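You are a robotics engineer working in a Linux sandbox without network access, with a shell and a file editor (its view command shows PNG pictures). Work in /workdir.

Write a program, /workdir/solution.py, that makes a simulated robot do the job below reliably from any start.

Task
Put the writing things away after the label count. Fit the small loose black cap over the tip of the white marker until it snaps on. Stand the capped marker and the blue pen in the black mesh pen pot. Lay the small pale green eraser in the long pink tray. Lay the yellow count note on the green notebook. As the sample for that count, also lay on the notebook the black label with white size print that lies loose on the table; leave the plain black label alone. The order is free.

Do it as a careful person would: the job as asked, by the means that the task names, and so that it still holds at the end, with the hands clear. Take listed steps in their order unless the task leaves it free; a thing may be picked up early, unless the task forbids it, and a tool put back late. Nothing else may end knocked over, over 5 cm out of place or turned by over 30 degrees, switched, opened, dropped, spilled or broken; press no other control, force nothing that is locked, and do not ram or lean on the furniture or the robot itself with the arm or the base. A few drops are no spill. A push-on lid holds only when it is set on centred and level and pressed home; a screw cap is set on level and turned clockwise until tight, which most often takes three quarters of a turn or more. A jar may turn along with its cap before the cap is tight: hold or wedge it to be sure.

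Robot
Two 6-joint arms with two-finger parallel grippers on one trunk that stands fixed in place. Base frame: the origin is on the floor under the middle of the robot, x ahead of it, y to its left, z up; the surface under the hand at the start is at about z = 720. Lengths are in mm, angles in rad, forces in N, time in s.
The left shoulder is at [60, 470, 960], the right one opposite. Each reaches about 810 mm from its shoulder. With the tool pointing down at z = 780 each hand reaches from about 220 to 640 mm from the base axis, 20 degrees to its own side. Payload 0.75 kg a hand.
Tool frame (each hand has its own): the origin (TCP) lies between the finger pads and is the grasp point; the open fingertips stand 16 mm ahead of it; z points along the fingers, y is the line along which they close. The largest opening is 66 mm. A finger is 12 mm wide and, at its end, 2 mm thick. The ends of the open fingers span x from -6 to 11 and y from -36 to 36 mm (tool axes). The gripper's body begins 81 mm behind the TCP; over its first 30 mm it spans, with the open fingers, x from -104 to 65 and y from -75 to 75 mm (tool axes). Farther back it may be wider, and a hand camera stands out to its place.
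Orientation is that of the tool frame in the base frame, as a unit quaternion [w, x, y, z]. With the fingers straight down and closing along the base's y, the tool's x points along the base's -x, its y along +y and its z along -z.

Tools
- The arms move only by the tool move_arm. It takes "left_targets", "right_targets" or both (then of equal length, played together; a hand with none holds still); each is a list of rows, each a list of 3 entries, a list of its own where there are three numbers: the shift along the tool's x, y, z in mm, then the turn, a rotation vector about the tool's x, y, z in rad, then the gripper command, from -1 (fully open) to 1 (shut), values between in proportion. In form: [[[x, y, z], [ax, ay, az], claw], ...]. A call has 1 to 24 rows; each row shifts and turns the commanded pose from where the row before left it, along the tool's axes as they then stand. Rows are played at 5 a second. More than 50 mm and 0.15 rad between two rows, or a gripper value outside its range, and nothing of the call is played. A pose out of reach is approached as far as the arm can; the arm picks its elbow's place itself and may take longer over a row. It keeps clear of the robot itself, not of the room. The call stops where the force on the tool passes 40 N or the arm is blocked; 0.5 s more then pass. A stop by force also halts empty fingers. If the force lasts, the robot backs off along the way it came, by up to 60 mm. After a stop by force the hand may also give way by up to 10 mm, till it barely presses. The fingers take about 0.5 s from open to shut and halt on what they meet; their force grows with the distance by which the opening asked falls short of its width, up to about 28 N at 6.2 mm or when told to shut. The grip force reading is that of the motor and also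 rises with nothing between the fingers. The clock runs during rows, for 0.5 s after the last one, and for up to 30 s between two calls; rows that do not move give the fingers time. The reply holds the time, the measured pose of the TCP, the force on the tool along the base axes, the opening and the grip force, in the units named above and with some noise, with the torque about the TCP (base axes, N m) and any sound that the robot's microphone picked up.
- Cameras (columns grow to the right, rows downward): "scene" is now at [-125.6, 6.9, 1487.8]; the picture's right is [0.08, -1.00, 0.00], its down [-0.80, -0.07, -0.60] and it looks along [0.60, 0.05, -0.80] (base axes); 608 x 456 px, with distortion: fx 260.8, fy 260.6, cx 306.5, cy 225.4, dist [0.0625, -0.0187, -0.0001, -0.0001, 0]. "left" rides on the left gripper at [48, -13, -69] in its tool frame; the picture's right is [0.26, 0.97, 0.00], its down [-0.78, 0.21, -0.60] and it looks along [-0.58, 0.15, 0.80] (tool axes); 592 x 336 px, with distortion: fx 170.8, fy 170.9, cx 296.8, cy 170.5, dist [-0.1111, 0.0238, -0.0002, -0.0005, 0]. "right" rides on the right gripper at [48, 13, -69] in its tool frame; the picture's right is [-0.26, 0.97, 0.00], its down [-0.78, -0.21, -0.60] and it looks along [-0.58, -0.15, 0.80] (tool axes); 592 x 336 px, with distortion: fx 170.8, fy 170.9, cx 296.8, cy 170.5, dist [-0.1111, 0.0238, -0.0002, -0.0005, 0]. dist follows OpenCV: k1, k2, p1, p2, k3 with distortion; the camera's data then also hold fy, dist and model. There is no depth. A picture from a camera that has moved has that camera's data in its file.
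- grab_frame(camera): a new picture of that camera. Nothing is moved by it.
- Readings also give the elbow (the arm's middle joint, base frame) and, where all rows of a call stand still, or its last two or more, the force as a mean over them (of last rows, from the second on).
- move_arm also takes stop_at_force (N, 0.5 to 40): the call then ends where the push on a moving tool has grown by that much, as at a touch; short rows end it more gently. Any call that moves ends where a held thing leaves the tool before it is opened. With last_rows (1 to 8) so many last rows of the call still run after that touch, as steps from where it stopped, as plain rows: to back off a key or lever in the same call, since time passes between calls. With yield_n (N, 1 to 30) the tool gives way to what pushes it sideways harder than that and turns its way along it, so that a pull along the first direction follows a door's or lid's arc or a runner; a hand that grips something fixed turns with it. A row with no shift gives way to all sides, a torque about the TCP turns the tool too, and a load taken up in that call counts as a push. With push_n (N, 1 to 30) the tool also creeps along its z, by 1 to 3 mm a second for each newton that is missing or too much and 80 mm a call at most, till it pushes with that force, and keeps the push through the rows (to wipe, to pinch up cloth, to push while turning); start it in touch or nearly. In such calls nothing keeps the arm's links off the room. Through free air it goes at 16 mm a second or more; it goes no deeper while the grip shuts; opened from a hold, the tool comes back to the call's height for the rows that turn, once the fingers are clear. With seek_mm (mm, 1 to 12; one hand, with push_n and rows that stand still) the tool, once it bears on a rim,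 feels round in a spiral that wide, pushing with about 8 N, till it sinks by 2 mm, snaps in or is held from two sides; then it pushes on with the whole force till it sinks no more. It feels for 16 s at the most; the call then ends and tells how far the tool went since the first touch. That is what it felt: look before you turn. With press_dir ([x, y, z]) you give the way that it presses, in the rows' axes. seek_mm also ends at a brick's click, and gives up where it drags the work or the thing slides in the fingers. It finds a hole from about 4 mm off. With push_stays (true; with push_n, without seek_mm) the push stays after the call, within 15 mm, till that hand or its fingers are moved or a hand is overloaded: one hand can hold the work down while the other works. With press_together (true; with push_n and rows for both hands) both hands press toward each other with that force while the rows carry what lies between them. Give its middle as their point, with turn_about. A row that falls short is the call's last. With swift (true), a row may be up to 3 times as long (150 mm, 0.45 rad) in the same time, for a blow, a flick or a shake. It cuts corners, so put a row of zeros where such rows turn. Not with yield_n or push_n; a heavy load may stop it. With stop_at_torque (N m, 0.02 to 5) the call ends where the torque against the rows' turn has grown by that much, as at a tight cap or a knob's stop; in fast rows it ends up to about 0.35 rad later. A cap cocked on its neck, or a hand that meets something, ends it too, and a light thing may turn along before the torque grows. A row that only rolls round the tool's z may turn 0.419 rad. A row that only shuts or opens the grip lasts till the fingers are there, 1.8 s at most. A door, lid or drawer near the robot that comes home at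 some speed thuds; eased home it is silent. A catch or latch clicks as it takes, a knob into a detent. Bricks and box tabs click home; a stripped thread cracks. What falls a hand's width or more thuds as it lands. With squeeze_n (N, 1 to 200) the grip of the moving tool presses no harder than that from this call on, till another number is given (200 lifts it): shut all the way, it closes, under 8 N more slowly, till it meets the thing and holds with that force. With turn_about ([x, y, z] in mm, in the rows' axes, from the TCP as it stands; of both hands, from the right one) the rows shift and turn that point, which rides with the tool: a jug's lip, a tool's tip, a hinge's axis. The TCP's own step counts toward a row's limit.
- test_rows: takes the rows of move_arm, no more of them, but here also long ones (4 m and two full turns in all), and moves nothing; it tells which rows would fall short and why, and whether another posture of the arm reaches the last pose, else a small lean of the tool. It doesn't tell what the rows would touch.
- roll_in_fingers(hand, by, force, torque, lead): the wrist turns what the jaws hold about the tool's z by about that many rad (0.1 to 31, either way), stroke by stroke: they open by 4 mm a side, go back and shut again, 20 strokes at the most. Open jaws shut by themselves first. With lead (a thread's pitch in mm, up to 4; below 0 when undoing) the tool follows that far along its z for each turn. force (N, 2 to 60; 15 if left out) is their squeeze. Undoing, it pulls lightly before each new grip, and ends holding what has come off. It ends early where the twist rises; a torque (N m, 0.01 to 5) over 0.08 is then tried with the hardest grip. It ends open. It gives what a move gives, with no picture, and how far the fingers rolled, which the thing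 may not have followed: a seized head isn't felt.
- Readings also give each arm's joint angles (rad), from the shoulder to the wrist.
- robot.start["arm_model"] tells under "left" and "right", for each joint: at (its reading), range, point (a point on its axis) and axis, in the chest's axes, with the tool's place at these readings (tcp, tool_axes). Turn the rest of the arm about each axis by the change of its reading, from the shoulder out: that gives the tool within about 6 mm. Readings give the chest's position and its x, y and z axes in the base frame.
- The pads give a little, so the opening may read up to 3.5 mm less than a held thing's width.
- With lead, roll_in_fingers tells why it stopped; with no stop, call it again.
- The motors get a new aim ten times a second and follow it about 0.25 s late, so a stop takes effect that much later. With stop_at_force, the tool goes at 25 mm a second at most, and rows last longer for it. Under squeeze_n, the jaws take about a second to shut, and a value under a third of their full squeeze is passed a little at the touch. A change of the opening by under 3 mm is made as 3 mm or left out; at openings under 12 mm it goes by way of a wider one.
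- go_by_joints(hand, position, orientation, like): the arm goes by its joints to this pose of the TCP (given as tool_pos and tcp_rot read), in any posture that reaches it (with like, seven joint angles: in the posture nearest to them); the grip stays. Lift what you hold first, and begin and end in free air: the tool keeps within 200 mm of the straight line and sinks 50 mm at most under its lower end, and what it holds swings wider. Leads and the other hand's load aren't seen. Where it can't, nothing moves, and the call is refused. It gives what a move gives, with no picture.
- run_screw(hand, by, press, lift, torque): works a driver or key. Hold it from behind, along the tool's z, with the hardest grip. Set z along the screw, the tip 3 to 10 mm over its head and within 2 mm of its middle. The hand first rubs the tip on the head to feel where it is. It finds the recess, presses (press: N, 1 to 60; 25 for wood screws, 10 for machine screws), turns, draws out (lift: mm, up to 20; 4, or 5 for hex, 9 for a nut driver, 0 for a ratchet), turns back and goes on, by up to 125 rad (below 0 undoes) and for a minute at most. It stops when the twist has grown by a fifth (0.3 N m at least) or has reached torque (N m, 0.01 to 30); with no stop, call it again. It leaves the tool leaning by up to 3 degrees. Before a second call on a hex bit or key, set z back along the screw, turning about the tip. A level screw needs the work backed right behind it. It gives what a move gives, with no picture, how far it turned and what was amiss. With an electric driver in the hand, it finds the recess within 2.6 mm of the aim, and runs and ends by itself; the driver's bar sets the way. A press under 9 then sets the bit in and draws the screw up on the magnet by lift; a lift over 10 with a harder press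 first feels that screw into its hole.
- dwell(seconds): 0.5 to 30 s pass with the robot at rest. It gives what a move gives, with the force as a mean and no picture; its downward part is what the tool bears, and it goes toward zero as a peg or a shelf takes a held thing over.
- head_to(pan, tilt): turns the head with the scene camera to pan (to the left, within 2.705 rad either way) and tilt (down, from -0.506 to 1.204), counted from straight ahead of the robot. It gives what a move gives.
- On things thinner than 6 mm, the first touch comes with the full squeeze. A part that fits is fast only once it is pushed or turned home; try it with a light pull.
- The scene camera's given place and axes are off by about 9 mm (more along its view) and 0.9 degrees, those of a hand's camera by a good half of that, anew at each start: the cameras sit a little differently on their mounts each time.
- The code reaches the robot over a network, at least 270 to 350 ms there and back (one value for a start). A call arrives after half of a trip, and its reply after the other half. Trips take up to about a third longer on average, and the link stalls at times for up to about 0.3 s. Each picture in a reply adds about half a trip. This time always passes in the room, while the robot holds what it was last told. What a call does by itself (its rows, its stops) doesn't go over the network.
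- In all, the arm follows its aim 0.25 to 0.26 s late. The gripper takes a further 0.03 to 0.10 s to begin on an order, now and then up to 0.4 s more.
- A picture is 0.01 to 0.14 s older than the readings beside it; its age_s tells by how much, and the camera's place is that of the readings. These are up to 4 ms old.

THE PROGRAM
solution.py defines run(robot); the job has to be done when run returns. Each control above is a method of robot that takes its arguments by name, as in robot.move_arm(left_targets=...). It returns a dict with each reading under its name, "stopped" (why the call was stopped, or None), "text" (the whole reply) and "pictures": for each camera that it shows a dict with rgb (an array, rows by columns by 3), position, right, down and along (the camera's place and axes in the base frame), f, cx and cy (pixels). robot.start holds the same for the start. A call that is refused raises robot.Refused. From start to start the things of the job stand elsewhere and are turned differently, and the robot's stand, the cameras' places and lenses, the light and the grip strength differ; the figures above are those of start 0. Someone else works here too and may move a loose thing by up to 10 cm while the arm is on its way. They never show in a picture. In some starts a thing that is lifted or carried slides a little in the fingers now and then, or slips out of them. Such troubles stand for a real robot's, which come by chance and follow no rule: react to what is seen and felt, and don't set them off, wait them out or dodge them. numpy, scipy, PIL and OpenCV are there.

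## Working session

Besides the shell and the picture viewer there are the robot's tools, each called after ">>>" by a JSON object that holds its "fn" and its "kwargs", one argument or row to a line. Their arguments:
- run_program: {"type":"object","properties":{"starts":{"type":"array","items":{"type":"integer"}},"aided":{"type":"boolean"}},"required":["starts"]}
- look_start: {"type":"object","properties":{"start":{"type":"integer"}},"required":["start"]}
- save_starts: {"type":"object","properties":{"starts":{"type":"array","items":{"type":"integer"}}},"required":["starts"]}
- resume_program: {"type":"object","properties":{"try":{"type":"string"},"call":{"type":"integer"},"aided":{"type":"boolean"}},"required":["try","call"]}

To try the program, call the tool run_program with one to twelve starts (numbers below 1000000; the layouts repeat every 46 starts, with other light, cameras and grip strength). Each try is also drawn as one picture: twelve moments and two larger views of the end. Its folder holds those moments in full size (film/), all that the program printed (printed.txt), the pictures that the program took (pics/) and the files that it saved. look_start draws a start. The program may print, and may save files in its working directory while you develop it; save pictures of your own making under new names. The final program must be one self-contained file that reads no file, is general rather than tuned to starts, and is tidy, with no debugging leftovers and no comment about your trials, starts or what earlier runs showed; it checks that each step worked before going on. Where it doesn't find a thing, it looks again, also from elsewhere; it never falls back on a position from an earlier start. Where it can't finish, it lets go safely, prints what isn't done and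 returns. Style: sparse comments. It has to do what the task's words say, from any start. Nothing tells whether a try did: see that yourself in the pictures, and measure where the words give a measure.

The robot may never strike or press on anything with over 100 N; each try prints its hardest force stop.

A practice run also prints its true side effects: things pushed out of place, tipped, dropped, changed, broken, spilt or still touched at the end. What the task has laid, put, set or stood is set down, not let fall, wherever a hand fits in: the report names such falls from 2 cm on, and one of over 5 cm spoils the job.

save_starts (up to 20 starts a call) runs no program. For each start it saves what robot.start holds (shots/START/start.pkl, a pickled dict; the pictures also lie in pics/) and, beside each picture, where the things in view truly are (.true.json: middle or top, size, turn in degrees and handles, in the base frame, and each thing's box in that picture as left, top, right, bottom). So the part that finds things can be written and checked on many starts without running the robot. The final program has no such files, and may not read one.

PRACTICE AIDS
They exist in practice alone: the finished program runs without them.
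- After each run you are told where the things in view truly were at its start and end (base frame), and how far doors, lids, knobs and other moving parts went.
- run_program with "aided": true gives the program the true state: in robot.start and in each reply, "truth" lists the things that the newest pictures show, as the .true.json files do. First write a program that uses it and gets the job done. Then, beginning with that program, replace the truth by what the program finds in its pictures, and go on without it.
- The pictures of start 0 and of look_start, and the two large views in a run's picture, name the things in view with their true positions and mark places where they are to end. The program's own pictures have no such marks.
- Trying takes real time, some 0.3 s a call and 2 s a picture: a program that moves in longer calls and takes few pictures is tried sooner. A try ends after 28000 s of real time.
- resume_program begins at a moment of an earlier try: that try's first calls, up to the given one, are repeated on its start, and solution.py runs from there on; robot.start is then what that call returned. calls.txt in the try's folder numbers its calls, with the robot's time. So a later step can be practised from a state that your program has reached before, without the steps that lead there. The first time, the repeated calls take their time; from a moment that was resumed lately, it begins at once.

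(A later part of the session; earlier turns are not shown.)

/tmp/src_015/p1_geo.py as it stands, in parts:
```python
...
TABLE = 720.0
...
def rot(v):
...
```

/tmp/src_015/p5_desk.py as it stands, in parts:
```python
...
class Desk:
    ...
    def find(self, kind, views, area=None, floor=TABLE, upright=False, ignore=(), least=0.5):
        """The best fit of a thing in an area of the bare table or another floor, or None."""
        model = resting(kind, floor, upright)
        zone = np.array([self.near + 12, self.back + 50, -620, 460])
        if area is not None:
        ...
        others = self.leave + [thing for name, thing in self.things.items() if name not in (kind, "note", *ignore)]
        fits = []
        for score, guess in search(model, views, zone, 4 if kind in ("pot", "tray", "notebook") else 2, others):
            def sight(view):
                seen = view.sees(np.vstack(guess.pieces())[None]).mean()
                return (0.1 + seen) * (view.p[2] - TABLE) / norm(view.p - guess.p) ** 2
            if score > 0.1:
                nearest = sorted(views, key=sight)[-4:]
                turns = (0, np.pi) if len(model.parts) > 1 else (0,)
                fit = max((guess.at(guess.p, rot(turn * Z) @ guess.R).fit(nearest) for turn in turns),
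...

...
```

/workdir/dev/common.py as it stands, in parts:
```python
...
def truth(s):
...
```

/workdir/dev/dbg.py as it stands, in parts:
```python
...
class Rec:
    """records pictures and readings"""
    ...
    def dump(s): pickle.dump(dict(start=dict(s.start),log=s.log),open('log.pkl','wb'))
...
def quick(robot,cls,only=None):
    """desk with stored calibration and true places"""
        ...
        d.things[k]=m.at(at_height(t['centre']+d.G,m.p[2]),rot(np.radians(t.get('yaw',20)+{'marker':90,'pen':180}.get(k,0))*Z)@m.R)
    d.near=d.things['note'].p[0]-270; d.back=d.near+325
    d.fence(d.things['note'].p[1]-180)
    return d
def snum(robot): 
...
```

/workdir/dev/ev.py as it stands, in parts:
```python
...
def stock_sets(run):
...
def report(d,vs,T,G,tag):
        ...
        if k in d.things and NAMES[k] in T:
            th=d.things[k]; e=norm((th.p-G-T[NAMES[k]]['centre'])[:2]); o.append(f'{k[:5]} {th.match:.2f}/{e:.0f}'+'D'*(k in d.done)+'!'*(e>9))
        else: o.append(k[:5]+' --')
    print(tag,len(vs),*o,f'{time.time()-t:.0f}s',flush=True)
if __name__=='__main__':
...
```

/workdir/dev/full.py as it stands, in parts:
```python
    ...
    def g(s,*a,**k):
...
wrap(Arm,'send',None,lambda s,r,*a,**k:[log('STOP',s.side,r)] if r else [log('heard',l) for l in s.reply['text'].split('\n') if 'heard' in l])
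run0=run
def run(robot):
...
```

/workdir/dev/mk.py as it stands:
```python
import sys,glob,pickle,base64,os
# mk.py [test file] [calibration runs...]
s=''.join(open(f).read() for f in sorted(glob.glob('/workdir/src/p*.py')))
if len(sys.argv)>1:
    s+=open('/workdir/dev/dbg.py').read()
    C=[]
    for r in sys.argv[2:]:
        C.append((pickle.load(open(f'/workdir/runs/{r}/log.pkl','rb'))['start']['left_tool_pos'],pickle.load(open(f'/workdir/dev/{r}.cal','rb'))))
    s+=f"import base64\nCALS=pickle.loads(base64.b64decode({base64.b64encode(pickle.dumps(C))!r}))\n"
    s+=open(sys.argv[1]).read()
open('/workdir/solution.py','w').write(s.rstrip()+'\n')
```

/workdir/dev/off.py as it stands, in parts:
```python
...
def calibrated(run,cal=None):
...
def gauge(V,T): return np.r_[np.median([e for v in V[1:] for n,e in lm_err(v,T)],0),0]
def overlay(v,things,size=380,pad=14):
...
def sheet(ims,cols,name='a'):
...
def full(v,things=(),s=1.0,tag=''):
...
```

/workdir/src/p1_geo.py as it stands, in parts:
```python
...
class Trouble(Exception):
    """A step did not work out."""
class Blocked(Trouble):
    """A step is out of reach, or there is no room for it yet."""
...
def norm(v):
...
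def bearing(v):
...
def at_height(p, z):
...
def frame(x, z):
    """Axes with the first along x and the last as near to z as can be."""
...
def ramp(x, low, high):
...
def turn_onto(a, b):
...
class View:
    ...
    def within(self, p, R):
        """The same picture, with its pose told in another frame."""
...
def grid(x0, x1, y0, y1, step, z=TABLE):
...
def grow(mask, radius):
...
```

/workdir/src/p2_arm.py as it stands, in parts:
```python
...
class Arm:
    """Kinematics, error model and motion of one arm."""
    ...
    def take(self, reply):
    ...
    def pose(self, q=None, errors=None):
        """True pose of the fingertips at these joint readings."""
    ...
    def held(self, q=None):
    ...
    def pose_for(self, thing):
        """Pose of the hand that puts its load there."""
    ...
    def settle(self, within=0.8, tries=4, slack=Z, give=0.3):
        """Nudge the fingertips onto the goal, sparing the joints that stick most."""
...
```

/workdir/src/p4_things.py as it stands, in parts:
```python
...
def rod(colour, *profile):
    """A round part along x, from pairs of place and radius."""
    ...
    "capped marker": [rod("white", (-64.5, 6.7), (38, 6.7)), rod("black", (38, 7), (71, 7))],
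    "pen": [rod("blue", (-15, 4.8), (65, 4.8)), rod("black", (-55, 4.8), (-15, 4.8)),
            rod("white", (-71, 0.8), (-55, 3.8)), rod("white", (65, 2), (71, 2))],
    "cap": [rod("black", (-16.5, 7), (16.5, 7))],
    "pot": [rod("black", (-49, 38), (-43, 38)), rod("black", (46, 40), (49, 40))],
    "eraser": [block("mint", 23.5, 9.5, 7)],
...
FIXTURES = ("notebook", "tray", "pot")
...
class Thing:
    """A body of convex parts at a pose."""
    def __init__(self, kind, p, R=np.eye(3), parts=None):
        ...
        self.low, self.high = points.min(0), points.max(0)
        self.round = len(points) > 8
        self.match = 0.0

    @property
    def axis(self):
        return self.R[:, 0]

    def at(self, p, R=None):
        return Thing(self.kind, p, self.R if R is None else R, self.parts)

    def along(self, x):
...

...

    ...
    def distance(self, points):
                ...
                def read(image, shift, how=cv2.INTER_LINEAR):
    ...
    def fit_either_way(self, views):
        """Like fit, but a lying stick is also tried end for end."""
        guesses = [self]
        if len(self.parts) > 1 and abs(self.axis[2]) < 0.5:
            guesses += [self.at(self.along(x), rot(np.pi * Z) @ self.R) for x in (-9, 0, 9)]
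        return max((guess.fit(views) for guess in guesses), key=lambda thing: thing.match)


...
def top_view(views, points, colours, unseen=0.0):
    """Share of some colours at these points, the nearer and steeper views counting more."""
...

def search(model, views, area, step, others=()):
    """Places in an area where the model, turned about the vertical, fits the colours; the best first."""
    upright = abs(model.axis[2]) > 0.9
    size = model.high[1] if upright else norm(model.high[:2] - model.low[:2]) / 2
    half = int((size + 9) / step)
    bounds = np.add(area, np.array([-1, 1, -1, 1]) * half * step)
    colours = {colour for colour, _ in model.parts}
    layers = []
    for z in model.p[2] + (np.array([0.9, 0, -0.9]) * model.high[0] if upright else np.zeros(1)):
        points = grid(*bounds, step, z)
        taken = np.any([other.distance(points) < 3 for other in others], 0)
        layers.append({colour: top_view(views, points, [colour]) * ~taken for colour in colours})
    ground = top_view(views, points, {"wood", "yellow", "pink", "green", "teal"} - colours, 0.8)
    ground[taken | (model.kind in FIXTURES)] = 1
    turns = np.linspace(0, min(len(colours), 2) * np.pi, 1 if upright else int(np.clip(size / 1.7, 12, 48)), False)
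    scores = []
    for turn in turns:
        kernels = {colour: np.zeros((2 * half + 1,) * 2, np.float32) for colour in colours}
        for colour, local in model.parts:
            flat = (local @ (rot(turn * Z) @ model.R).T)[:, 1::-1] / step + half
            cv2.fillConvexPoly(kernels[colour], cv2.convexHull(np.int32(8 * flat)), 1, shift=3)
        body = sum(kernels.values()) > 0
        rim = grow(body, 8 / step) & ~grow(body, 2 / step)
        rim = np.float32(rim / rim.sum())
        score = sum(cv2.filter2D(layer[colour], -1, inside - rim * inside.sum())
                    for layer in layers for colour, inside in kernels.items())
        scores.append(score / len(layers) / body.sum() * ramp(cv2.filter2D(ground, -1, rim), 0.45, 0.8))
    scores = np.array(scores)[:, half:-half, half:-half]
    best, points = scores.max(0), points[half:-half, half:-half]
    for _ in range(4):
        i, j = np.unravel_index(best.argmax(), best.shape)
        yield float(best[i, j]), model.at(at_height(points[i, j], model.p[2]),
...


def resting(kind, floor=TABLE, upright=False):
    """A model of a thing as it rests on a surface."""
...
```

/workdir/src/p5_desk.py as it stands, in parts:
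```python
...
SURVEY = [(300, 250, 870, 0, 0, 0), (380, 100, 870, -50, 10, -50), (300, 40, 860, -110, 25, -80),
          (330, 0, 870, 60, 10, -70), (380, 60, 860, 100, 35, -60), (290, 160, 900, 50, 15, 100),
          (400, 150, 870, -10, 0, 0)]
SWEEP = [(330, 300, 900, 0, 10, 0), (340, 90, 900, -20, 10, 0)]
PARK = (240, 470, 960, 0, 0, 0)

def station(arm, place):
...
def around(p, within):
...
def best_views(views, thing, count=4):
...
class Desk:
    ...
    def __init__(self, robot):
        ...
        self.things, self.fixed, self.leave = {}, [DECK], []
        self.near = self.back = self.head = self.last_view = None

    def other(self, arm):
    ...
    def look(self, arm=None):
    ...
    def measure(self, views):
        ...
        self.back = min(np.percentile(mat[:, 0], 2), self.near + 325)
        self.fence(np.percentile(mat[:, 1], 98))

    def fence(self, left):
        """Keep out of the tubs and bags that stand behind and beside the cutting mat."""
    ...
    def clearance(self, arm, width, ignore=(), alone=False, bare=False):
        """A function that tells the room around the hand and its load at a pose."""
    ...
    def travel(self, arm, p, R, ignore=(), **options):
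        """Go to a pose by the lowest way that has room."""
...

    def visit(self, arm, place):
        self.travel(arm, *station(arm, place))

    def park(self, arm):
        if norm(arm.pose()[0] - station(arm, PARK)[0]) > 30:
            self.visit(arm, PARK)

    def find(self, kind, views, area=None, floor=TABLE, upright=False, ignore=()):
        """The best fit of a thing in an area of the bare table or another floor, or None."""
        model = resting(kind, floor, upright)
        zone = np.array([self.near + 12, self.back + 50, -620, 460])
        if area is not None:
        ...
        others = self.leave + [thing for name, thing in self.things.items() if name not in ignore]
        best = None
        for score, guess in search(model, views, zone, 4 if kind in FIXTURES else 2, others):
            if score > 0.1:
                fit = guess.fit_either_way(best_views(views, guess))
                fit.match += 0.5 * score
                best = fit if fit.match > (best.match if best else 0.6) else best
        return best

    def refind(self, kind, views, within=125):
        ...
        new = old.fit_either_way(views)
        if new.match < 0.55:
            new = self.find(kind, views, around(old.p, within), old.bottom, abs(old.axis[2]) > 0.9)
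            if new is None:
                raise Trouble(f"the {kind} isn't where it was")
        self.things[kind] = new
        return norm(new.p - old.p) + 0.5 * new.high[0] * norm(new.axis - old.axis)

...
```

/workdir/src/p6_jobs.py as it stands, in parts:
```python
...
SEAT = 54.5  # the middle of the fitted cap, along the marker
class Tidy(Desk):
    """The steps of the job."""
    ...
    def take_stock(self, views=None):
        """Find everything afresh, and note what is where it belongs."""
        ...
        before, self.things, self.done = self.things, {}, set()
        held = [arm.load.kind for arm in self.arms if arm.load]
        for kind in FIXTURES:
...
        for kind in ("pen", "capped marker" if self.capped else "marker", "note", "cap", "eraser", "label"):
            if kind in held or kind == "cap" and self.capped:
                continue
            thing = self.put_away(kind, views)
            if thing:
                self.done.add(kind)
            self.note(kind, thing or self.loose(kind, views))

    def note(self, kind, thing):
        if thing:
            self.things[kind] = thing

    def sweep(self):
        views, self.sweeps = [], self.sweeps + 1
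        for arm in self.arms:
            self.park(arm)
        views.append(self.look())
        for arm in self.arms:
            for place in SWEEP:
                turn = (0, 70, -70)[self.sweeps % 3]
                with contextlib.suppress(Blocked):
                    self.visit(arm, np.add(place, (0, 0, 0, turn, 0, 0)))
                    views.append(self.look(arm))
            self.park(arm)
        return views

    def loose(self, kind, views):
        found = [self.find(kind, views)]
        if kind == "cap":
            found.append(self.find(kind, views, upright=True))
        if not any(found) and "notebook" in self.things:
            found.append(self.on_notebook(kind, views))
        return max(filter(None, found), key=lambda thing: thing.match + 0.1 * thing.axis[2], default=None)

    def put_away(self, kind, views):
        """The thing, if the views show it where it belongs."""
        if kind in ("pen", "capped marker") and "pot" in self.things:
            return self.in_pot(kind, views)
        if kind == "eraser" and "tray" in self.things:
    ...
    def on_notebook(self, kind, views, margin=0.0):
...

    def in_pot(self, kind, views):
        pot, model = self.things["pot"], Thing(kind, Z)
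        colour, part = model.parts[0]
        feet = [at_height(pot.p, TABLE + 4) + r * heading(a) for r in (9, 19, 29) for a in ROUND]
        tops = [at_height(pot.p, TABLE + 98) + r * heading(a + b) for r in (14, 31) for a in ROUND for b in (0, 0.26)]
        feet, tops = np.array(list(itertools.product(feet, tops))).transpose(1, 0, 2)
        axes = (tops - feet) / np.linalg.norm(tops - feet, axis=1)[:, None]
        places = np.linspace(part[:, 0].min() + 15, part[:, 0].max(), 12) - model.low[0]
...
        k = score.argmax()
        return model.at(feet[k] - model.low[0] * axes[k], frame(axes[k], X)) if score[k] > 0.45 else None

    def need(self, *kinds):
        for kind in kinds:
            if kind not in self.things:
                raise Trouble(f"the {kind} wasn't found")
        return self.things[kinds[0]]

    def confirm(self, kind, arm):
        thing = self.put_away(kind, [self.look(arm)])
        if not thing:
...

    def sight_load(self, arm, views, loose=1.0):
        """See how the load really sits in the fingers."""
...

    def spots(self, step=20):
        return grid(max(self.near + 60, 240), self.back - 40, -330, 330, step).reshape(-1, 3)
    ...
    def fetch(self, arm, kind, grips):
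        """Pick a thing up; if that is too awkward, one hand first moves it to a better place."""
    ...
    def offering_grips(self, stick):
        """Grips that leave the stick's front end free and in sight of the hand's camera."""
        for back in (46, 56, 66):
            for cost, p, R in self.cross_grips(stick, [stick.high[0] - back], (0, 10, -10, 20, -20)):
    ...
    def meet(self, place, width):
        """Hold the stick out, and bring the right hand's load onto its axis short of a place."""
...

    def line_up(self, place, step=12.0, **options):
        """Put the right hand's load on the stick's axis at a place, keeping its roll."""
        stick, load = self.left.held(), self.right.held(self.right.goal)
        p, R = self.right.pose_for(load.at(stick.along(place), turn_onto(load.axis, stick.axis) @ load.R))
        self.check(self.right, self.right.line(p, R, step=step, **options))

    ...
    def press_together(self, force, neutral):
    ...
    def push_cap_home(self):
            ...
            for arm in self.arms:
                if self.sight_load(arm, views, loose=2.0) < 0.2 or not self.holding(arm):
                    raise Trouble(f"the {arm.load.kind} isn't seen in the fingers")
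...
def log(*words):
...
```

View /workdir/dev/v/a.png

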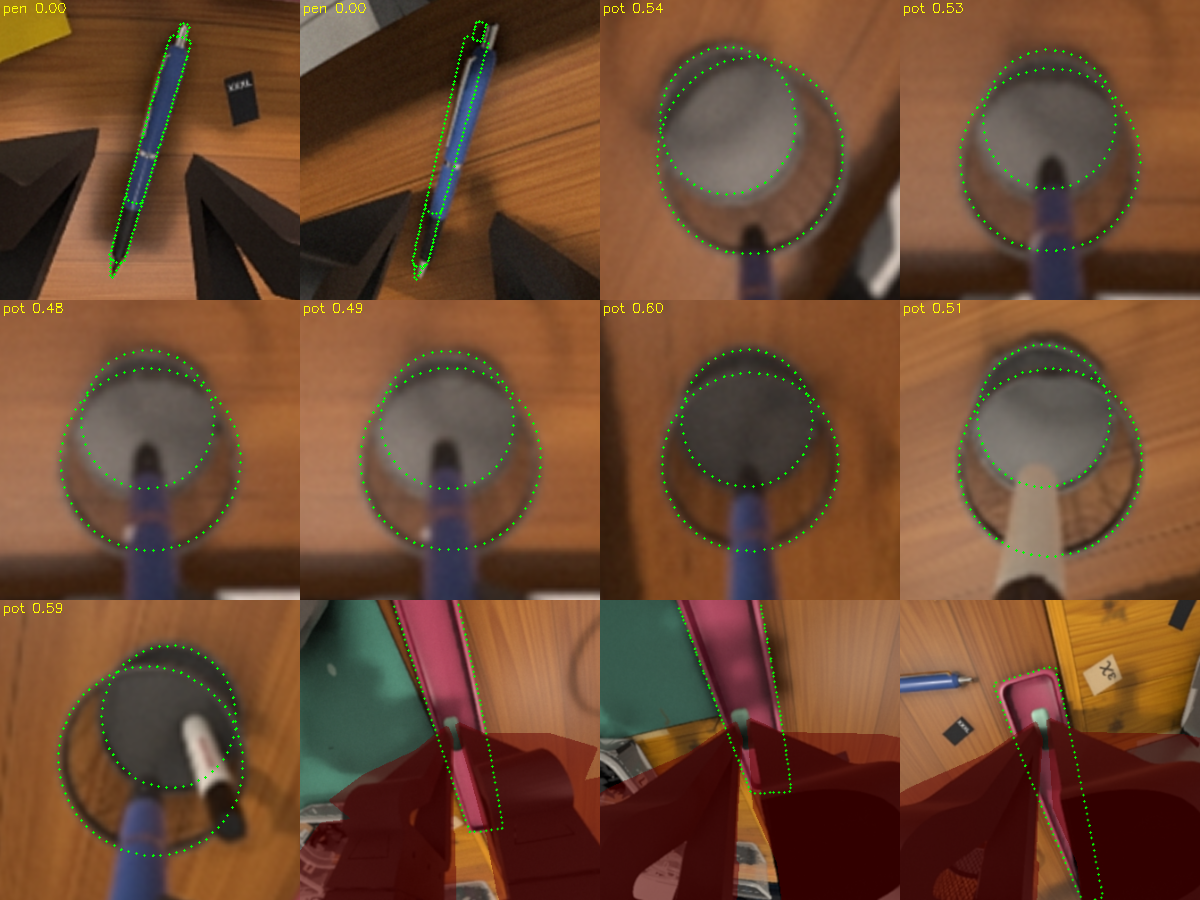

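```bash
cd /workdir && python3 - <<'E'
s=open('src/p4_things.py').read()
s=s.replace('rod("black", (-49, 38), (-43, 38))','rod("black", (-49, 40), (-43, 40))')
s=s.replace('''[rod("blue", (-15, 4.8), (65, 4.8)), rod("black", (-55, 4.8), (-15, 4.8)),
            rod("white", (-71, 0.8), (-55, 3.8)), rod("white", (65, 2), (71, 2))]''','''[rod("blue", (-19, 4.8), (60, 4.8)), rod("black", (-56, 4.8), (-19, 4.8)),
            rod("white", (-71, 0.8), (-56, 3.8)), rod("white", (60, 2.3), (71, 2.3))]''')
s=s.replace("        self.match = 0.0\n","        self.match = self.score = 0.0\n")
s=s.replace('''    def at(self, p, R=None):
        return Thing''','''    @property
    def merit(self):
        return self.match + 0.5 * self.score

    def at(self, p, R=None):
        return Thing''')
open('src/p4_things.py','w').write(s)

s=open('src/p5_desk.py').read()
s=s.replace('''SWEEP = [(330, 300, 900, 0, 10, 0), (340, 90, 900, -20, 10, 0)]
''','')
s=s.replace("self.near = self.back = self.head","self.near = self.back = self.end = self.head")
s=s.replace('''        self.fence(np.percentile''','''        strip = grid(self.near + 20, self.back, 200, 640, 4)
        bare = np.mean(top_view(views, strip, ["wood", "green"]) > 0.5, 0) > 0.25
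        self.end = strip[0, np.flatnonzero(np.r_[True, bare[1:]])[-1], 1]
        self.fence(np.percentile''')
s=s.replace("-620, 460])","-620, self.end - 10])")
s=s.replace('''        best = None
        for score, guess in search(model, views, zone, 4 if kind in FIXTURES else 2, others):
            if score > 0.1:
                fit = guess.fit_either_way(best_views(views, guess))
                fit.match += 0.5 * score
                best = fit if fit.match > (best.match if best else 0.6) else best
        return best
''','''        fits = []
        for score, guess in search(model, views, zone, 4 if kind in FIXTURES else 2, others):
            if score > 0.1:
                fits.append(guess.fit_either_way(best_views(views, guess)))
                fits[-1].score = score
        return max((fit for fit in fits if fit.merit > (0.55 if kind in FIXTURES else 0.68)),
                   key=lambda fit: fit.merit, default=None)
''')
s=s.replace('''        if new.match < 0.55:
            new = self.find(kind, views, around(old.p, within), old.bottom, abs(old.axis[2]) > 0.9)
            if new is None:
                raise Trouble(f"the {kind} isn't where it was")
''','''        if new.match < 0.75:
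            found = self.find(kind, views, around(old.p, within), old.bottom, abs(old.axis[2]) > 0.9)
            new = found if found and found.match > new.match + 0.08 else new
        if new.match < 0.45:
            raise Trouble(f"the {kind} isn't where it was")
''')
s=s.replace('''    def visit(self, arm, place):
        self.travel(arm, *station(arm, place))
''','''    def visit(self, arm, place):
        p, R = station(arm, place)
        if self.clearance(arm, max(arm.opening, arm.width))(p, R) < 15:
            raise Blocked(f"no room for the {arm.side} hand")
        self.travel(arm, p, R)
''')
open('src/p5_desk.py','w').write(s)

s=open('src/p6_jobs.py').read()
old=s[s.index("        held = [arm.load.kind"):s.index("    def put_away(")]
new='''        for kind in FIXTURES:
            self.note(kind, self.find(kind, views, upright=kind == "pot") or before.get(kind))
        loose = {}
        for kind in ["pen", "note", "eraser", "label"] + (["capped marker"] if self.capped else ["marker", "cap"]):
            if all(not arm.load or arm.load.kind != kind for arm in self.arms):
                loose[kind], placed = self.loose(kind, views), self.put_away(kind, views)
                if placed and (not loose[kind] or placed.merit > loose[kind].merit - 0.1):
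                    del loose[kind]
                    self.things[kind] = placed
                    self.done.add(kind)
        for kind in sorted(filter(loose.get, loose), key=lambda kind: -loose[kind].merit):
            taken = any(norm(thing.p - loose[kind].p) < 25 for thing in self.things.values())
            self.note(kind, self.loose(kind, views) if taken else loose[kind])

    def note(self, kind, thing):
        if thing:
            self.things[kind] = thing

    def sweep(self):
        self.sweeps += 1
        for arm in self.arms:
            self.park(arm)
        views = [self.look()]
        for arm in self.arms:
            for place in SURVEY:
                with contextlib.suppress(Blocked):
                    self.visit(arm, np.add(place, (0, 0, 45 if arm.load else 30, (0, 20, -20)[self.sweeps % 3], 0, 0)))
                    views.append(self.look(arm))
            self.park(arm)
        return views

    def loose(self, kind, views):
        found = [self.find(kind, views)]
        if kind == "cap":
            found.append(self.find(kind, views, upright=True))
        if not any(found) and "notebook" in self.things:
            found.append(self.on_notebook(kind, views))
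        return max(filter(None, found), key=lambda thing: thing.merit + 0.1 * thing.axis[2], default=None)

'''
s=s.replace(old,new)
old=s[s.index("    def in_pot("):s.index("    def need(")]
new='''    def in_pot(self, kind, views):
        """The stick, if its colour shows along a line from the pot's floor to its rim."""
        pot, model = self.things["pot"], Thing(kind, Z)
        colour, part = model.parts[0]
        places = np.linspace(part[:, 0].min() + 8, part[:, 0].max() - 3, 16) - model.low[0]
        rng, best = np.random.default_rng(0), np.zeros((1, 4))
        for spread in (25, 10, 5, 2.5, 1):
            ends = (best[rng.integers(len(best), size=3000)] + rng.normal(0, spread, (3000, 4))).reshape(-1, 2, 2)
            ends /= np.maximum(np.linalg.norm(ends, axis=-1, keepdims=True) / 34, 1)
            feet = at_height(pot.p, TABLE + 4) + np.c_[ends[:, 0], np.zeros(3000)]
            axes = np.c_[ends[:, 1] - ends[:, 0], np.full(3000, 94)]
            axes /= np.linalg.norm(axes, axis=1)[:, None]
            score = top_view(views, feet[:, None] + places[:, None] * axes[:, None], [colour]).mean(1)
            best = ends.reshape(-1, 4)[np.argsort(-score)[:10]]
        k = score.argmax()
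        thing = model.at(feet[k] - model.low[0] * axes[k], frame(axes[k], X))
        thing.match = thing.score = float(score[k])
        return thing if score[k] > 0.3 else None

'''
s=s.replace(old,new)
old=s[s.index("    def sight_load("):s.index("    def spots(")]
new='''    def sight_load(self, arm, views):
        """See how the load really sits in the fingers; it may have slid or swung."""
        load, views = arm.load, [view.within(*view.hands[arm]) for view in views]
        grip = load.along((-4 * Z - load.p) @ load.axis)
        freedom = [np.r_[shift, 0, 0, 0] for shift in np.diag((3.0, 0.4, 3.0))]
        freedom += [np.r_[np.cross(turn, load.p - grip), turn] for turn in np.diag((0.025, 0.12, 0.025))]

        def best(turns, slides):
            guesses = [load.at(grip + rot(turn * Y) @ (load.along(slide) - grip), rot(turn * Y) @ load.R)
                       for turn in turns for slide in slides]
            return max((guess.fit(views, np.array(freedom), (9, 6, 4, 2.5)) for guess in guesses),
                       key=lambda fit: fit.match - 0.15 * norm(fit.axis - load.axis) - 0.002 * norm(fit.p - load.p))

        fit = best((0, -0.15, 0.15), (0,))
        if fit.match < 0.6:
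            fit = best(np.linspace(-1.2, 1.2, 13), (0, -10, 10))
        if fit.match < 0.3:
            raise Trouble(f"the {load.kind} isn't seen in the fingers")
        arm.load = fit
        return fit.match

'''
s=s.replace(old,new)
open('src/p6_jobs.py','w').write(s)
s=open('dev/ev.py').read().replace("{th.match:.2f}","{th.merit:.2f}").replace("print(tag,len(vs),","print(tag[4:],len(vs),int(d.end),")
open('dev/ev.py','w').write(s)
for f in('dev/fake.py','dev/dbg.py'):
    s=open(f).read().replace("d.back=d.near+325","d.back=d.near+325; d.end=500"); open(f,'w').write(s)
E
cd dev; export OMP_NUM_THREADS=1 OPENBLAS_NUM_THREADS=1; (python3 ev.py 005_start{0,1,4,9,11,16} 015_start9 > f0.txt 2>&1 & python3 ev.py 015_start1 > f1.txt 2>&1; wait); cat f0.txt; sed -n '1p;2p;5p;10,20p' f1.txt
```

```text
start0 21 408 noteb 1.07/6 tray 1.00/1 pot 0.77/0 pen 1.22/3 marke 1.36/2 note 1.00/0 cap 1.01/1 erase 1.07/1 label 1.24/1 17s
start1 21 448 noteb 1.22/2 tray 1.13/1 pot 0.87/2 pen 1.17/4 marke 1.30/3 note 1.04/2 cap 1.04/2 erase 0.85/3 label 1.14/2 18s
start4 21 448 noteb 1.07/6 tray 1.23/3 pot 0.87/2 pen 0.80/2 marke 1.38/3 note 1.04/3 cap 0.96/4 erase 0.96/3 label 1.23/1 18s
start9 21 504 noteb 1.19/2 tray 1.19/2 pot 0.88/1 pen 1.17/1 marke 1.33/1 note 1.06/1 cap 1.05/0 erase 1.04/0 label 1.18/0 18s
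start11 21 400 noteb 1.19/7 tray 0.91/1 pot 0.95/2 pen 1.21/2 marke 1.36/3 note 1.02/1 cap 1.01/2 erase 0.79/4 label 1.24/1 20s
start16 21 396 noteb 1.28/5 tray 1.07/2 pot 0.77/2 pen 0.79/43! marke 1.37/2 note 1.02/2 cap 1.01/2 erase 0.98/4 label 1.23/1 19s
start9 17 500 noteb 1.22/1 tray 1.14/1 pot 0.88/1 pen 1.23/1 marke 1.36/1 note 1.06/1 cap 0.95/1 erase 1.10/1 label 1.22/0 17s
start9 5 500 noteb 0.98/2 tray 1.03/1 pot 0.85/1 pen 0.94/1 marke 1.14/2 note 0.95/1 cap 0.81/2 erase 0.98/2 label 0.99/1 10s
start9 5 500 noteb 0.99/2 tray 1.08/1 pot 0.68/5 pen 1.03/0 marke 1.15/2 note 0.94/1 cap 0.81/1 erase 1.06/1 label 1.07/1 9s
start9 5 500 noteb 1.01/2 tray 1.01/2 pot 0.73/1 pen 1.32/3D cappe 1.16/7D note 1.37/3 cap -- erase 0.96/1 label 1.11/1 9s
start9 5 500 noteb 0.94/2 tray 1.05/1 pot 0.81/1 pen 0.87/446! cappe 1.50/12D! note 1.16/3D cap -- erase 1.01/1 label 0.99/1 8s
start9 5 500 noteb 0.97/2 tray 1.08/1 pot 0.65/8 pen 1.06/12D! cappe 1.32/15D! note 1.19/3D cap -- erase 1.01/2 label 1.07/1 9s
start9 5 500 noteb 0.97/2 tray 1.00/2 pot 0.74/2 pen 1.32/4D cappe 1.06/6D note 1.21/4D cap -- erase 0.90/1 label 1.12/2 8s
start9 5 500 noteb 0.93/2 tray 1.04/1 pot 0.80/1 pen 0.85/452! cappe 1.50/11D! note 1.16/3D cap -- erase 0.91/1D label 1.01/1 9s
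start9 5 500 noteb 0.97/2 tray 1.04/2 pot -- pen 0.88/452! cappe -- note 1.19/3D cap -- erase 0.93/1D label 1.05/1 8s
start9 5 500 noteb 1.00/2 tray 0.95/4 pot 0.72/2 pen 1.30/2D cappe 1.09/7D note 1.24/4D cap -- erase 0.94/1D label 1.12/1 8s
start1 17 448 noteb 1.26/2 tray 1.16/2 pot 0.90/1 pen 1.17/3 marke 1.37/2 note 1.01/2 cap 1.01/2 erase 0.86/3 label 1.13/1 15s
start1 5 448 noteb 1.12/4 tray 0.90/3 pot 0.73/0 pen 1.01/4 marke 1.33/3 note 0.97/2 cap 0.90/2 erase 0.93/1D label 0.88/2 9s
start1 5 448 noteb 1.12/4 tray 0.92/2 pot 0.72/1 pen 1.04/4 marke 1.14/4 note 1.35/2 cap 0.96/1 erase 0.91/1D label 0.91/2 10s
start1 5 448 noteb 1.05/3 tray 0.96/4 pot 0.73/1 pen 1.43/3D marke 1.21/4 note 1.40/5D cap 1.04/1 erase 0.77/3D label 1.03/1 10s
start1 5 448 noteb 1.09/4 tray 0.92/2 pot 0.74/1 pen 1.37/11D! marke 1.14/4 note 1.35/5D cap 0.83/1 erase 0.91/1D label 0.92/1 10s
start1 5 448 noteb 1.13/4 tray 1.00/1 pot 0.81/2 pen 1.43/20D! marke 1.20/4 note 1.34/5D cap 1.00/1 erase 0.92/2D label 1.03/1 11s
start1 5 448 noteb 1.06/3 tray 0.96/1 pot 0.74/2 pen 1.44/5D marke 1.26/3 note 1.40/5D cap 1.13/3 erase 0.78/2D label 1.02/2 11s
start1 5 448 noteb 1.07/3 tray 0.91/2 pot 0.74/0 pen 1.37/11D! marke 1.04/3 note 1.36/4D cap 0.71/8 erase 0.89/1D label 0.89/2 10s
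start1 5 448 noteb 1.14/4 tray 1.01/1 pot 0.84/2 pen 1.45/20D! marke 1.16/2 note 1.36/5D cap 1.19/3 erase 0.92/2D label 1.00/1 11s
start1 5 448 noteb 1.07/3 tray 0.97/1 pot 0.76/2 pen 1.45/5D marke 1.15/3 note 1.39/5D cap 1.04/4 erase 0.71/1D label 1.03/2 11s
start1 5 448 noteb 1.09/4 tray 0.90/2 pot 0.70/1 pen 1.37/11D! marke -- note 1.36/5D cap 1.08/3 erase 0.87/1D label 0.91/2 12s
start1 5 448 noteb 1.13/4 tray 1.01/1 pot 0.76/2 pen 1.13/12D! marke -- note 1.35/5D cap 1.06/3 erase 0.94/1D label 0.99/1 11s
start1 5 448 noteb 1.08/3 tray 0.96/1 pot 0.68/3 pen 1.42/3D marke -- note 1.39/5D cap 1.06/3 erase 0.77/1D label 1.02/2 11s
```

```bash
cd /workdir/dev && cat > x.py <<'E'
from ev import *
ims=[]
r,A,V=calibrated('005_start16'); d=Tidy(r); d.measure(V); G=gauge(V,r.truth); t=r.truth['pen']; p=thing('pen',(t['centre']+G)[:2],t['yaw']+180)
print([(round(s,2),g.p,round(np.degrees(bearing(g.axis)))) for s,g in search(resting('pen'),V,np.array([d.near+12,500,-300,200]),2)],p.p)
f=p.fit(best_views(V,p)); print(f.p,f.match)
ims+=[overlay(v,[f],280) for v in best_views(V,p)]
d,V,S=stock_sets('015_start9'); vs=S[4]; d.capped=True; d.take_stock(vs); p=d.things['pen']; print(p.p,p.match,p.score,d.in_pot('pen',vs))
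ims+=[overlay(v,[p],280) for v in best_views(vs,p)]
sheet(ims,4)
E
python3 x.py
```

```text
[(0.42, array([278. , -64. , 724.8]), 176), (0.22, array([ 360. , -280. ,  724.8]), 61), (0.21, array([ 408. , -292. ,  724.8]), 0), (0.2, array([230. , -62. , 724.8]), 0)] [238.4 -62.8 724.8]
[240.1 -62.3 724.8] 0.7291367321290719
[ 224.3 -627.6  724.8] 0.7393955489688425 0.25554023560541694 None
```

View /workdir/dev/v/a.png

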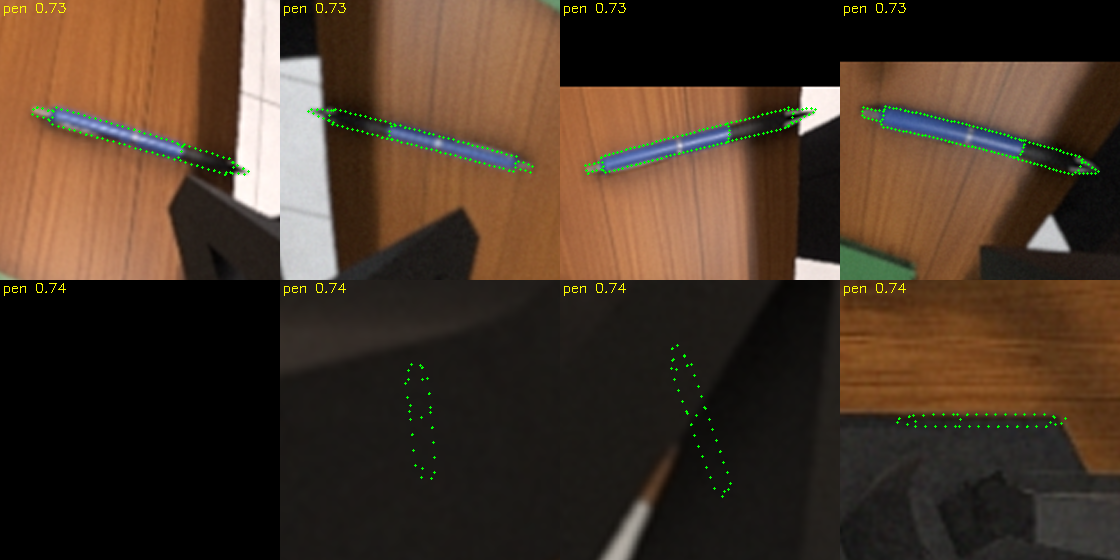

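```bash
cd /workdir && python3 - <<'E'
s=open('src/p4_things.py').read()
old=s[s.index("def search("):s.index("def resting")]
new='''def search(model, views, area, step, others=()):
    """Places in an area where the model, turned about the vertical, shows its colour; the best first."""
    size = model.high[1] if model.upright else norm(model.high[:2] - model.low[:2]) / 2
    half = int((size + 9) / step)
    bounds = np.add(area, np.array([-1, 1, -1, 1]) * half * step)
    layers = []
    for z in model.p[2] + (np.array([0.9, 0, -0.9]) * model.high[0] if model.upright else np.zeros(1)):
        points = grid(*bounds, step, z)
        taken = np.any([other.distance(points) < 3 for other in others], 0)
        layers.append(top_view(views, points, [model.colour]) * ~taken)
    ground = top_view(views, points, {"wood", "yellow", "pink", "green", "teal"} - {model.colour}, 0.8)
    ground[taken | (model.kind in FIXTURES)] = 1
    turns = np.linspace(0, np.pi, 1 if model.upright else int(np.clip(size / 1.7, 12, 48)), endpoint=False)
    scores = []
    for turn in turns:
        flat = (model.painted @ (rot(turn * Z) @ model.R).T)[:, 1::-1] / step + half
        body = np.zeros((2 * half + 1,) * 2, np.float32)
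        cv2.fillConvexPoly(body, cv2.convexHull(np.int32(8 * flat)), 1, shift=3)
        rim = np.float32(grow(body, 8 / step) & ~grow(body, 2 / step))
        scores.append(cv2.filter2D(np.mean(layers, 0), -1, body / body.sum() - rim / rim.sum())
                      * ramp(cv2.filter2D(ground, -1, rim / rim.sum()), 0.45, 0.8))
    scores = np.array(scores)[:, half:-half, half:-half]
    best, points = scores.max(0), points[half:-half, half:-half]
    for _ in range(4):
        i, j = np.unravel_index(best.argmax(), best.shape)
        yield float(best[i, j]), model.at(at_height(points[i, j], model.p[2]),
                                          rot(turns[scores[:, i, j].argmax()] * Z) @ model.R)
        best[np.linalg.norm(points - points[i, j], axis=-1) < 12 + size / 2] = -1


'''
s=s.replace(old,new)
s=s.replace('''        self.round = len(points) > 8
''','''        self.round, self.colour = len(points) > 8, self.parts[0][0]
        self.painted = np.vstack([points for colour, points in self.parts if colour == self.colour])
''')
s=s.replace('''    @property
    def merit''','''    @property
    def upright(self):
        return abs(self.axis[2]) > 0.9

    @property
    def merit''')
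s=s.replace('''        if len(self.parts) > 1 and abs(self.axis[2]) < 0.5:
            guesses += [self.at(self.along(x), rot(np.pi * Z) @ self.R) for x in (-9, 0, 9)]
''','''        if len(self.parts) > 1 and not self.upright:
            ends = self.painted[:, 0].min() + self.painted[:, 0].max()
            guesses.append(self.at(self.along(ends), rot(np.pi * Z) @ self.R))
''')
open('src/p4_things.py','w').write(s)
s=open('src/p5_desk.py').read()
s=s.replace("abs(old.axis[2]) > 0.9","old.upright")
open('src/p5_desk.py','w').write(s)
E
cd dev; export OMP_NUM_THREADS=1 OPENBLAS_NUM_THREADS=1; (python3 ev.py 005_start{0,1,4,9,11,16} > f0.txt 2>&1 & N=9 python3 ev.py 015_start9 015_start1 > f1.txt 2>&1; wait); cat f0.txt; cut -c1-100 f1.txt
```

```text
start0 21 408 noteb 1.07/6 tray 1.00/1 pot 0.77/0 pen 1.24/3 marke 1.37/2 note 1.00/0 cap 1.01/1 erase 1.07/1 label 1.24/1 14s
start1 21 448 noteb 1.22/2 tray 1.13/1 pot 0.87/2 pen 1.17/4 marke 1.31/3 note 1.04/2 cap 1.04/2 erase 0.85/3 label 1.14/2 15s
start4 21 448 noteb 1.07/6 tray 1.23/3 pot 0.87/2 pen 0.82/9! marke 1.39/3 note 1.04/3 cap 0.96/4 erase 0.96/3 label 1.23/1 14s
start9 21 504 noteb 1.19/2 tray 1.19/2 pot 0.88/1 pen 1.23/1 marke 1.33/1 note 1.06/1 cap 1.05/0 erase 1.04/0 label 1.18/0 13s
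start11 21 400 noteb 1.19/7 tray 0.91/1 pot 0.95/2 pen 1.28/2 marke 1.36/3 note 1.02/1 cap 1.01/2 erase 0.79/4 label 1.24/1 13s
start16 21 396 noteb 1.28/5 tray 1.07/2 pot 0.77/2 pen 1.03/2 marke 1.38/2 note 1.02/2 cap 1.01/2 erase 0.98/4 label 1.23/1 11s
start9 17 500 noteb 1.22/1 tray 1.14/1 pot 0.88/1 pen 1.29/1 marke 1.37/1 note 1.06/1 cap 0.95/1 era
start9 5 500 noteb 0.98/2 tray 1.03/1 pot 0.85/1 pen 1.10/0 marke 1.15/2 note 0.95/1 cap 0.81/2 eras
start9 5 500 noteb 0.99/2 tray 1.08/1 pot 0.68/5 pen 1.08/0 marke 1.16/2 note 0.94/1 cap 0.81/1 eras
start9 5 500 noteb 1.01/2 tray 1.01/2 pot 0.73/1 pen 1.32/3D cappe 1.16/7D note 1.37/3 cap -- erase 
start9 5 500 noteb 0.94/2 tray 1.05/1 pot 0.81/1 pen -- cappe 1.50/12D! note 1.16/3D cap -- erase 1.
start9 5 500 noteb 0.97/2 tray 1.08/1 pot 0.65/8 pen 1.06/12D! cappe 1.32/15D! note 1.19/3D cap -- e
start9 5 500 noteb 0.97/2 tray 1.00/2 pot 0.74/2 pen 1.32/4D cappe 1.06/6D note 1.21/4D cap -- erase
start9 5 500 noteb 0.93/2 tray 1.04/1 pot 0.80/1 pen -- cappe 1.50/11D! note 1.16/3D cap -- erase 0.
start9 5 500 noteb 0.97/2 tray 1.04/2 pot -- pen -- cappe -- note 1.19/3D cap -- erase 0.93/1D label
start1 17 448 noteb 1.26/2 tray 1.16/2 pot 0.90/1 pen 1.20/3 marke 1.38/2 note 1.01/2 cap 1.01/2 era
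start1 5 448 noteb 1.12/4 tray 0.90/3 pot 0.73/0 pen 0.80/6 marke 1.33/3 note 0.97/2 cap 0.90/2 eras
start1 5 448 noteb 1.18/4 tray 1.01/1 pot 0.78/1 pen 1.10/4 marke 1.17/9! note 0.94/2 cap 0.92/2 era
start1 5 448 noteb 1.11/3 tray 0.98/0 pot 0.79/2 pen 0.79/10! marke 1.34/3 note 1.32/2 cap 0.98/2 er
start1 5 448 noteb 1.12/4 tray 0.92/2 pot 0.72/1 pen 0.82/6 marke 1.14/4 note 1.35/2 cap 0.96/1 eras
start1 5 448 noteb 1.16/4 tray 1.01/2 pot 0.79/1 pen -- marke 1.21/4 note 1.30/2 cap 1.10/0 erase 0.
start1 5 448 noteb 1.10/2 tray 0.91/2 pot 0.77/2 pen -- marke 1.24/4 note 1.39/2 cap 1.01/1 erase 0.
start1 5 448 noteb 1.12/4 tray 0.93/2 pot 0.73/0 pen -- marke 1.14/4 note 1.34/2 cap 1.01/7 erase 0.
start1 5 448 noteb 1.18/4 tray 1.01/1 pot 0.78/2 pen -- marke 1.21/4 note 1.30/2 cap 1.09/0 erase 0.
```

```bash
cd /workdir && python3 - <<'E'
s=open('src/p6_jobs.py').read()
s=s.replace("for back in (46, 56, 66):","for back in (46, 52):")
s=s.replace('''    def line_up(self, place, step=12.0, **options):
        """Put the right hand's load on the stick's axis at a place, keeping its roll."""
        stick, load = self.left.held(), self.right.held(self.right.goal)
        p, R = self.right.pose_for(load.at(stick.along(place), turn_onto(load.axis, stick.axis) @ load.R))
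''','''    def line_up(self, place, step=12.0, aside=0.0, **options):
        """Put the right hand's load on the stick's axis at a place, keeping its roll."""
        stick, load = self.left.held(), self.right.held(self.right.goal)
        spot = stick.along(place) + aside * self.left.pose()[1][:, 1]
        p, R = self.right.pose_for(load.at(spot, turn_onto(load.axis, stick.axis) @ load.R))
''')
s=s.replace(", loose=2.0","")
open('src/p6_jobs.py','w').write(s)
s=open('dev/full.py').read()
i=s.index("run0=run")
open('dev/trace.py','w').write(s[:i])
open('dev/full.py','w').write("#TRACE\n"+s[i:])
s=open('dev/mk.py').read()
s=s.replace("s+=open(sys.argv[1]).read()","s+=open(sys.argv[1]).read().replace('#TRACE',open('/workdir/dev/trace.py').read())")
open('dev/mk.py','w').write(s)
E
cat > dev/t.py <<'E'
#TRACE
def run(robot):
    ROB[0]=robot=Rec(robot); d=quick(robot,Tidy)
    pickle.dump({**{a.side:(a.errors,a.mount) for a in d.arms},'scene':None},open('cal.pkl','wb'))
    try: body(robot,d,snum(robot))
    except Trouble as e: print('TROUBLE',e)
    finally: robot.dump()
def off(d):
    s,c=d.left.held(),d.right.held(); Rl=d.left.pose()[1]; F=np.c_[s.axis,Rl[:,1],np.cross(s.axis,Rl[:,1])]
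    return (c.along(-16.5)-s.p)@F,np.degrees(c.axis@F)[1:],d.left.force@F,d.right.force@F
def both(d): 
    v=d.right.look(); v.hands={a:a.pose() for a in d.arms}; return d.look(d.left),v
def body(robot,d,s):
    L,R=d.arms
    for a in d.arms: d.park(a)
    d.fetch(L,'marker',d.offering_grips); d.fetch(R,'cap',d.cap_grips); d.meet(SEAT,R.width)
    f0=Arm.follow
    def follow(a,path,*x,**k):
        q0,a0,g0=a.q.copy(),a.aim.copy(),path[-1]; r=f0(a,path,*x,**k)
        log('J',*(np.int32(np.round(1000*v)).tolist() for v in(g0-q0,a.aim-a0,a.q-q0,a.aim-a.q))); return r
    d.line_up(SEAT+50,aside=28); d.line_up(SEAT+15,aside=28); V=[both(d)]
    d.sight_load(L,[v for p in V for v in p]); d.sight_load(R,[p[0] for p in V])
    d.line_up(SEAT+45,aside=28); d.line_up(SEAT+45); d.line_up(SEAT+35)
    Arm.follow=follow
    for _ in range(2):
        R.settle(0.6,slack=L.held().axis); log('OFF before',*off(d)); V.append(both(d))
        d.sight_load(L,[v for p in V for v in p]); d.sight_load(R,[p[0] for p in V]); log('OFF seen',*off(d))
        d.line_up(SEAT+33,step=4)
    R.snapped=False; l0=L.pose()[0]; ll,rl=L.load,R.load
    for k,place in enumerate(np.arange(29,-4,-3)):
        d.line_up(SEAT+place,step=4); L.take(R.reply); log('OFF in',SEAT+place-16.5,*off(d),L.pose()[0]-l0,R.snapped)
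        if place>15: R.settle(0.8,tries=2,slack=L.held().axis); L.take(R.reply); log('OFF   s',SEAT+place-16.5,*off(d),L.pose()[0]-l0,R.snapped)
        if k%2: both(d)
    neutral,axis=[a.aim.copy() for a in d.arms],L.held().axis
    for f in range(4,17,3):
        if R.snapped: break
        d.press_together(f*axis,neutral); log('OFF push',f,*off(d),R.snapped)
    both(d); print('snapped',R.snapped)
E
python3 dev/mk.py dev/t.py 005_start{0,1,4,9,11,16}
```

```text
(no output)
```

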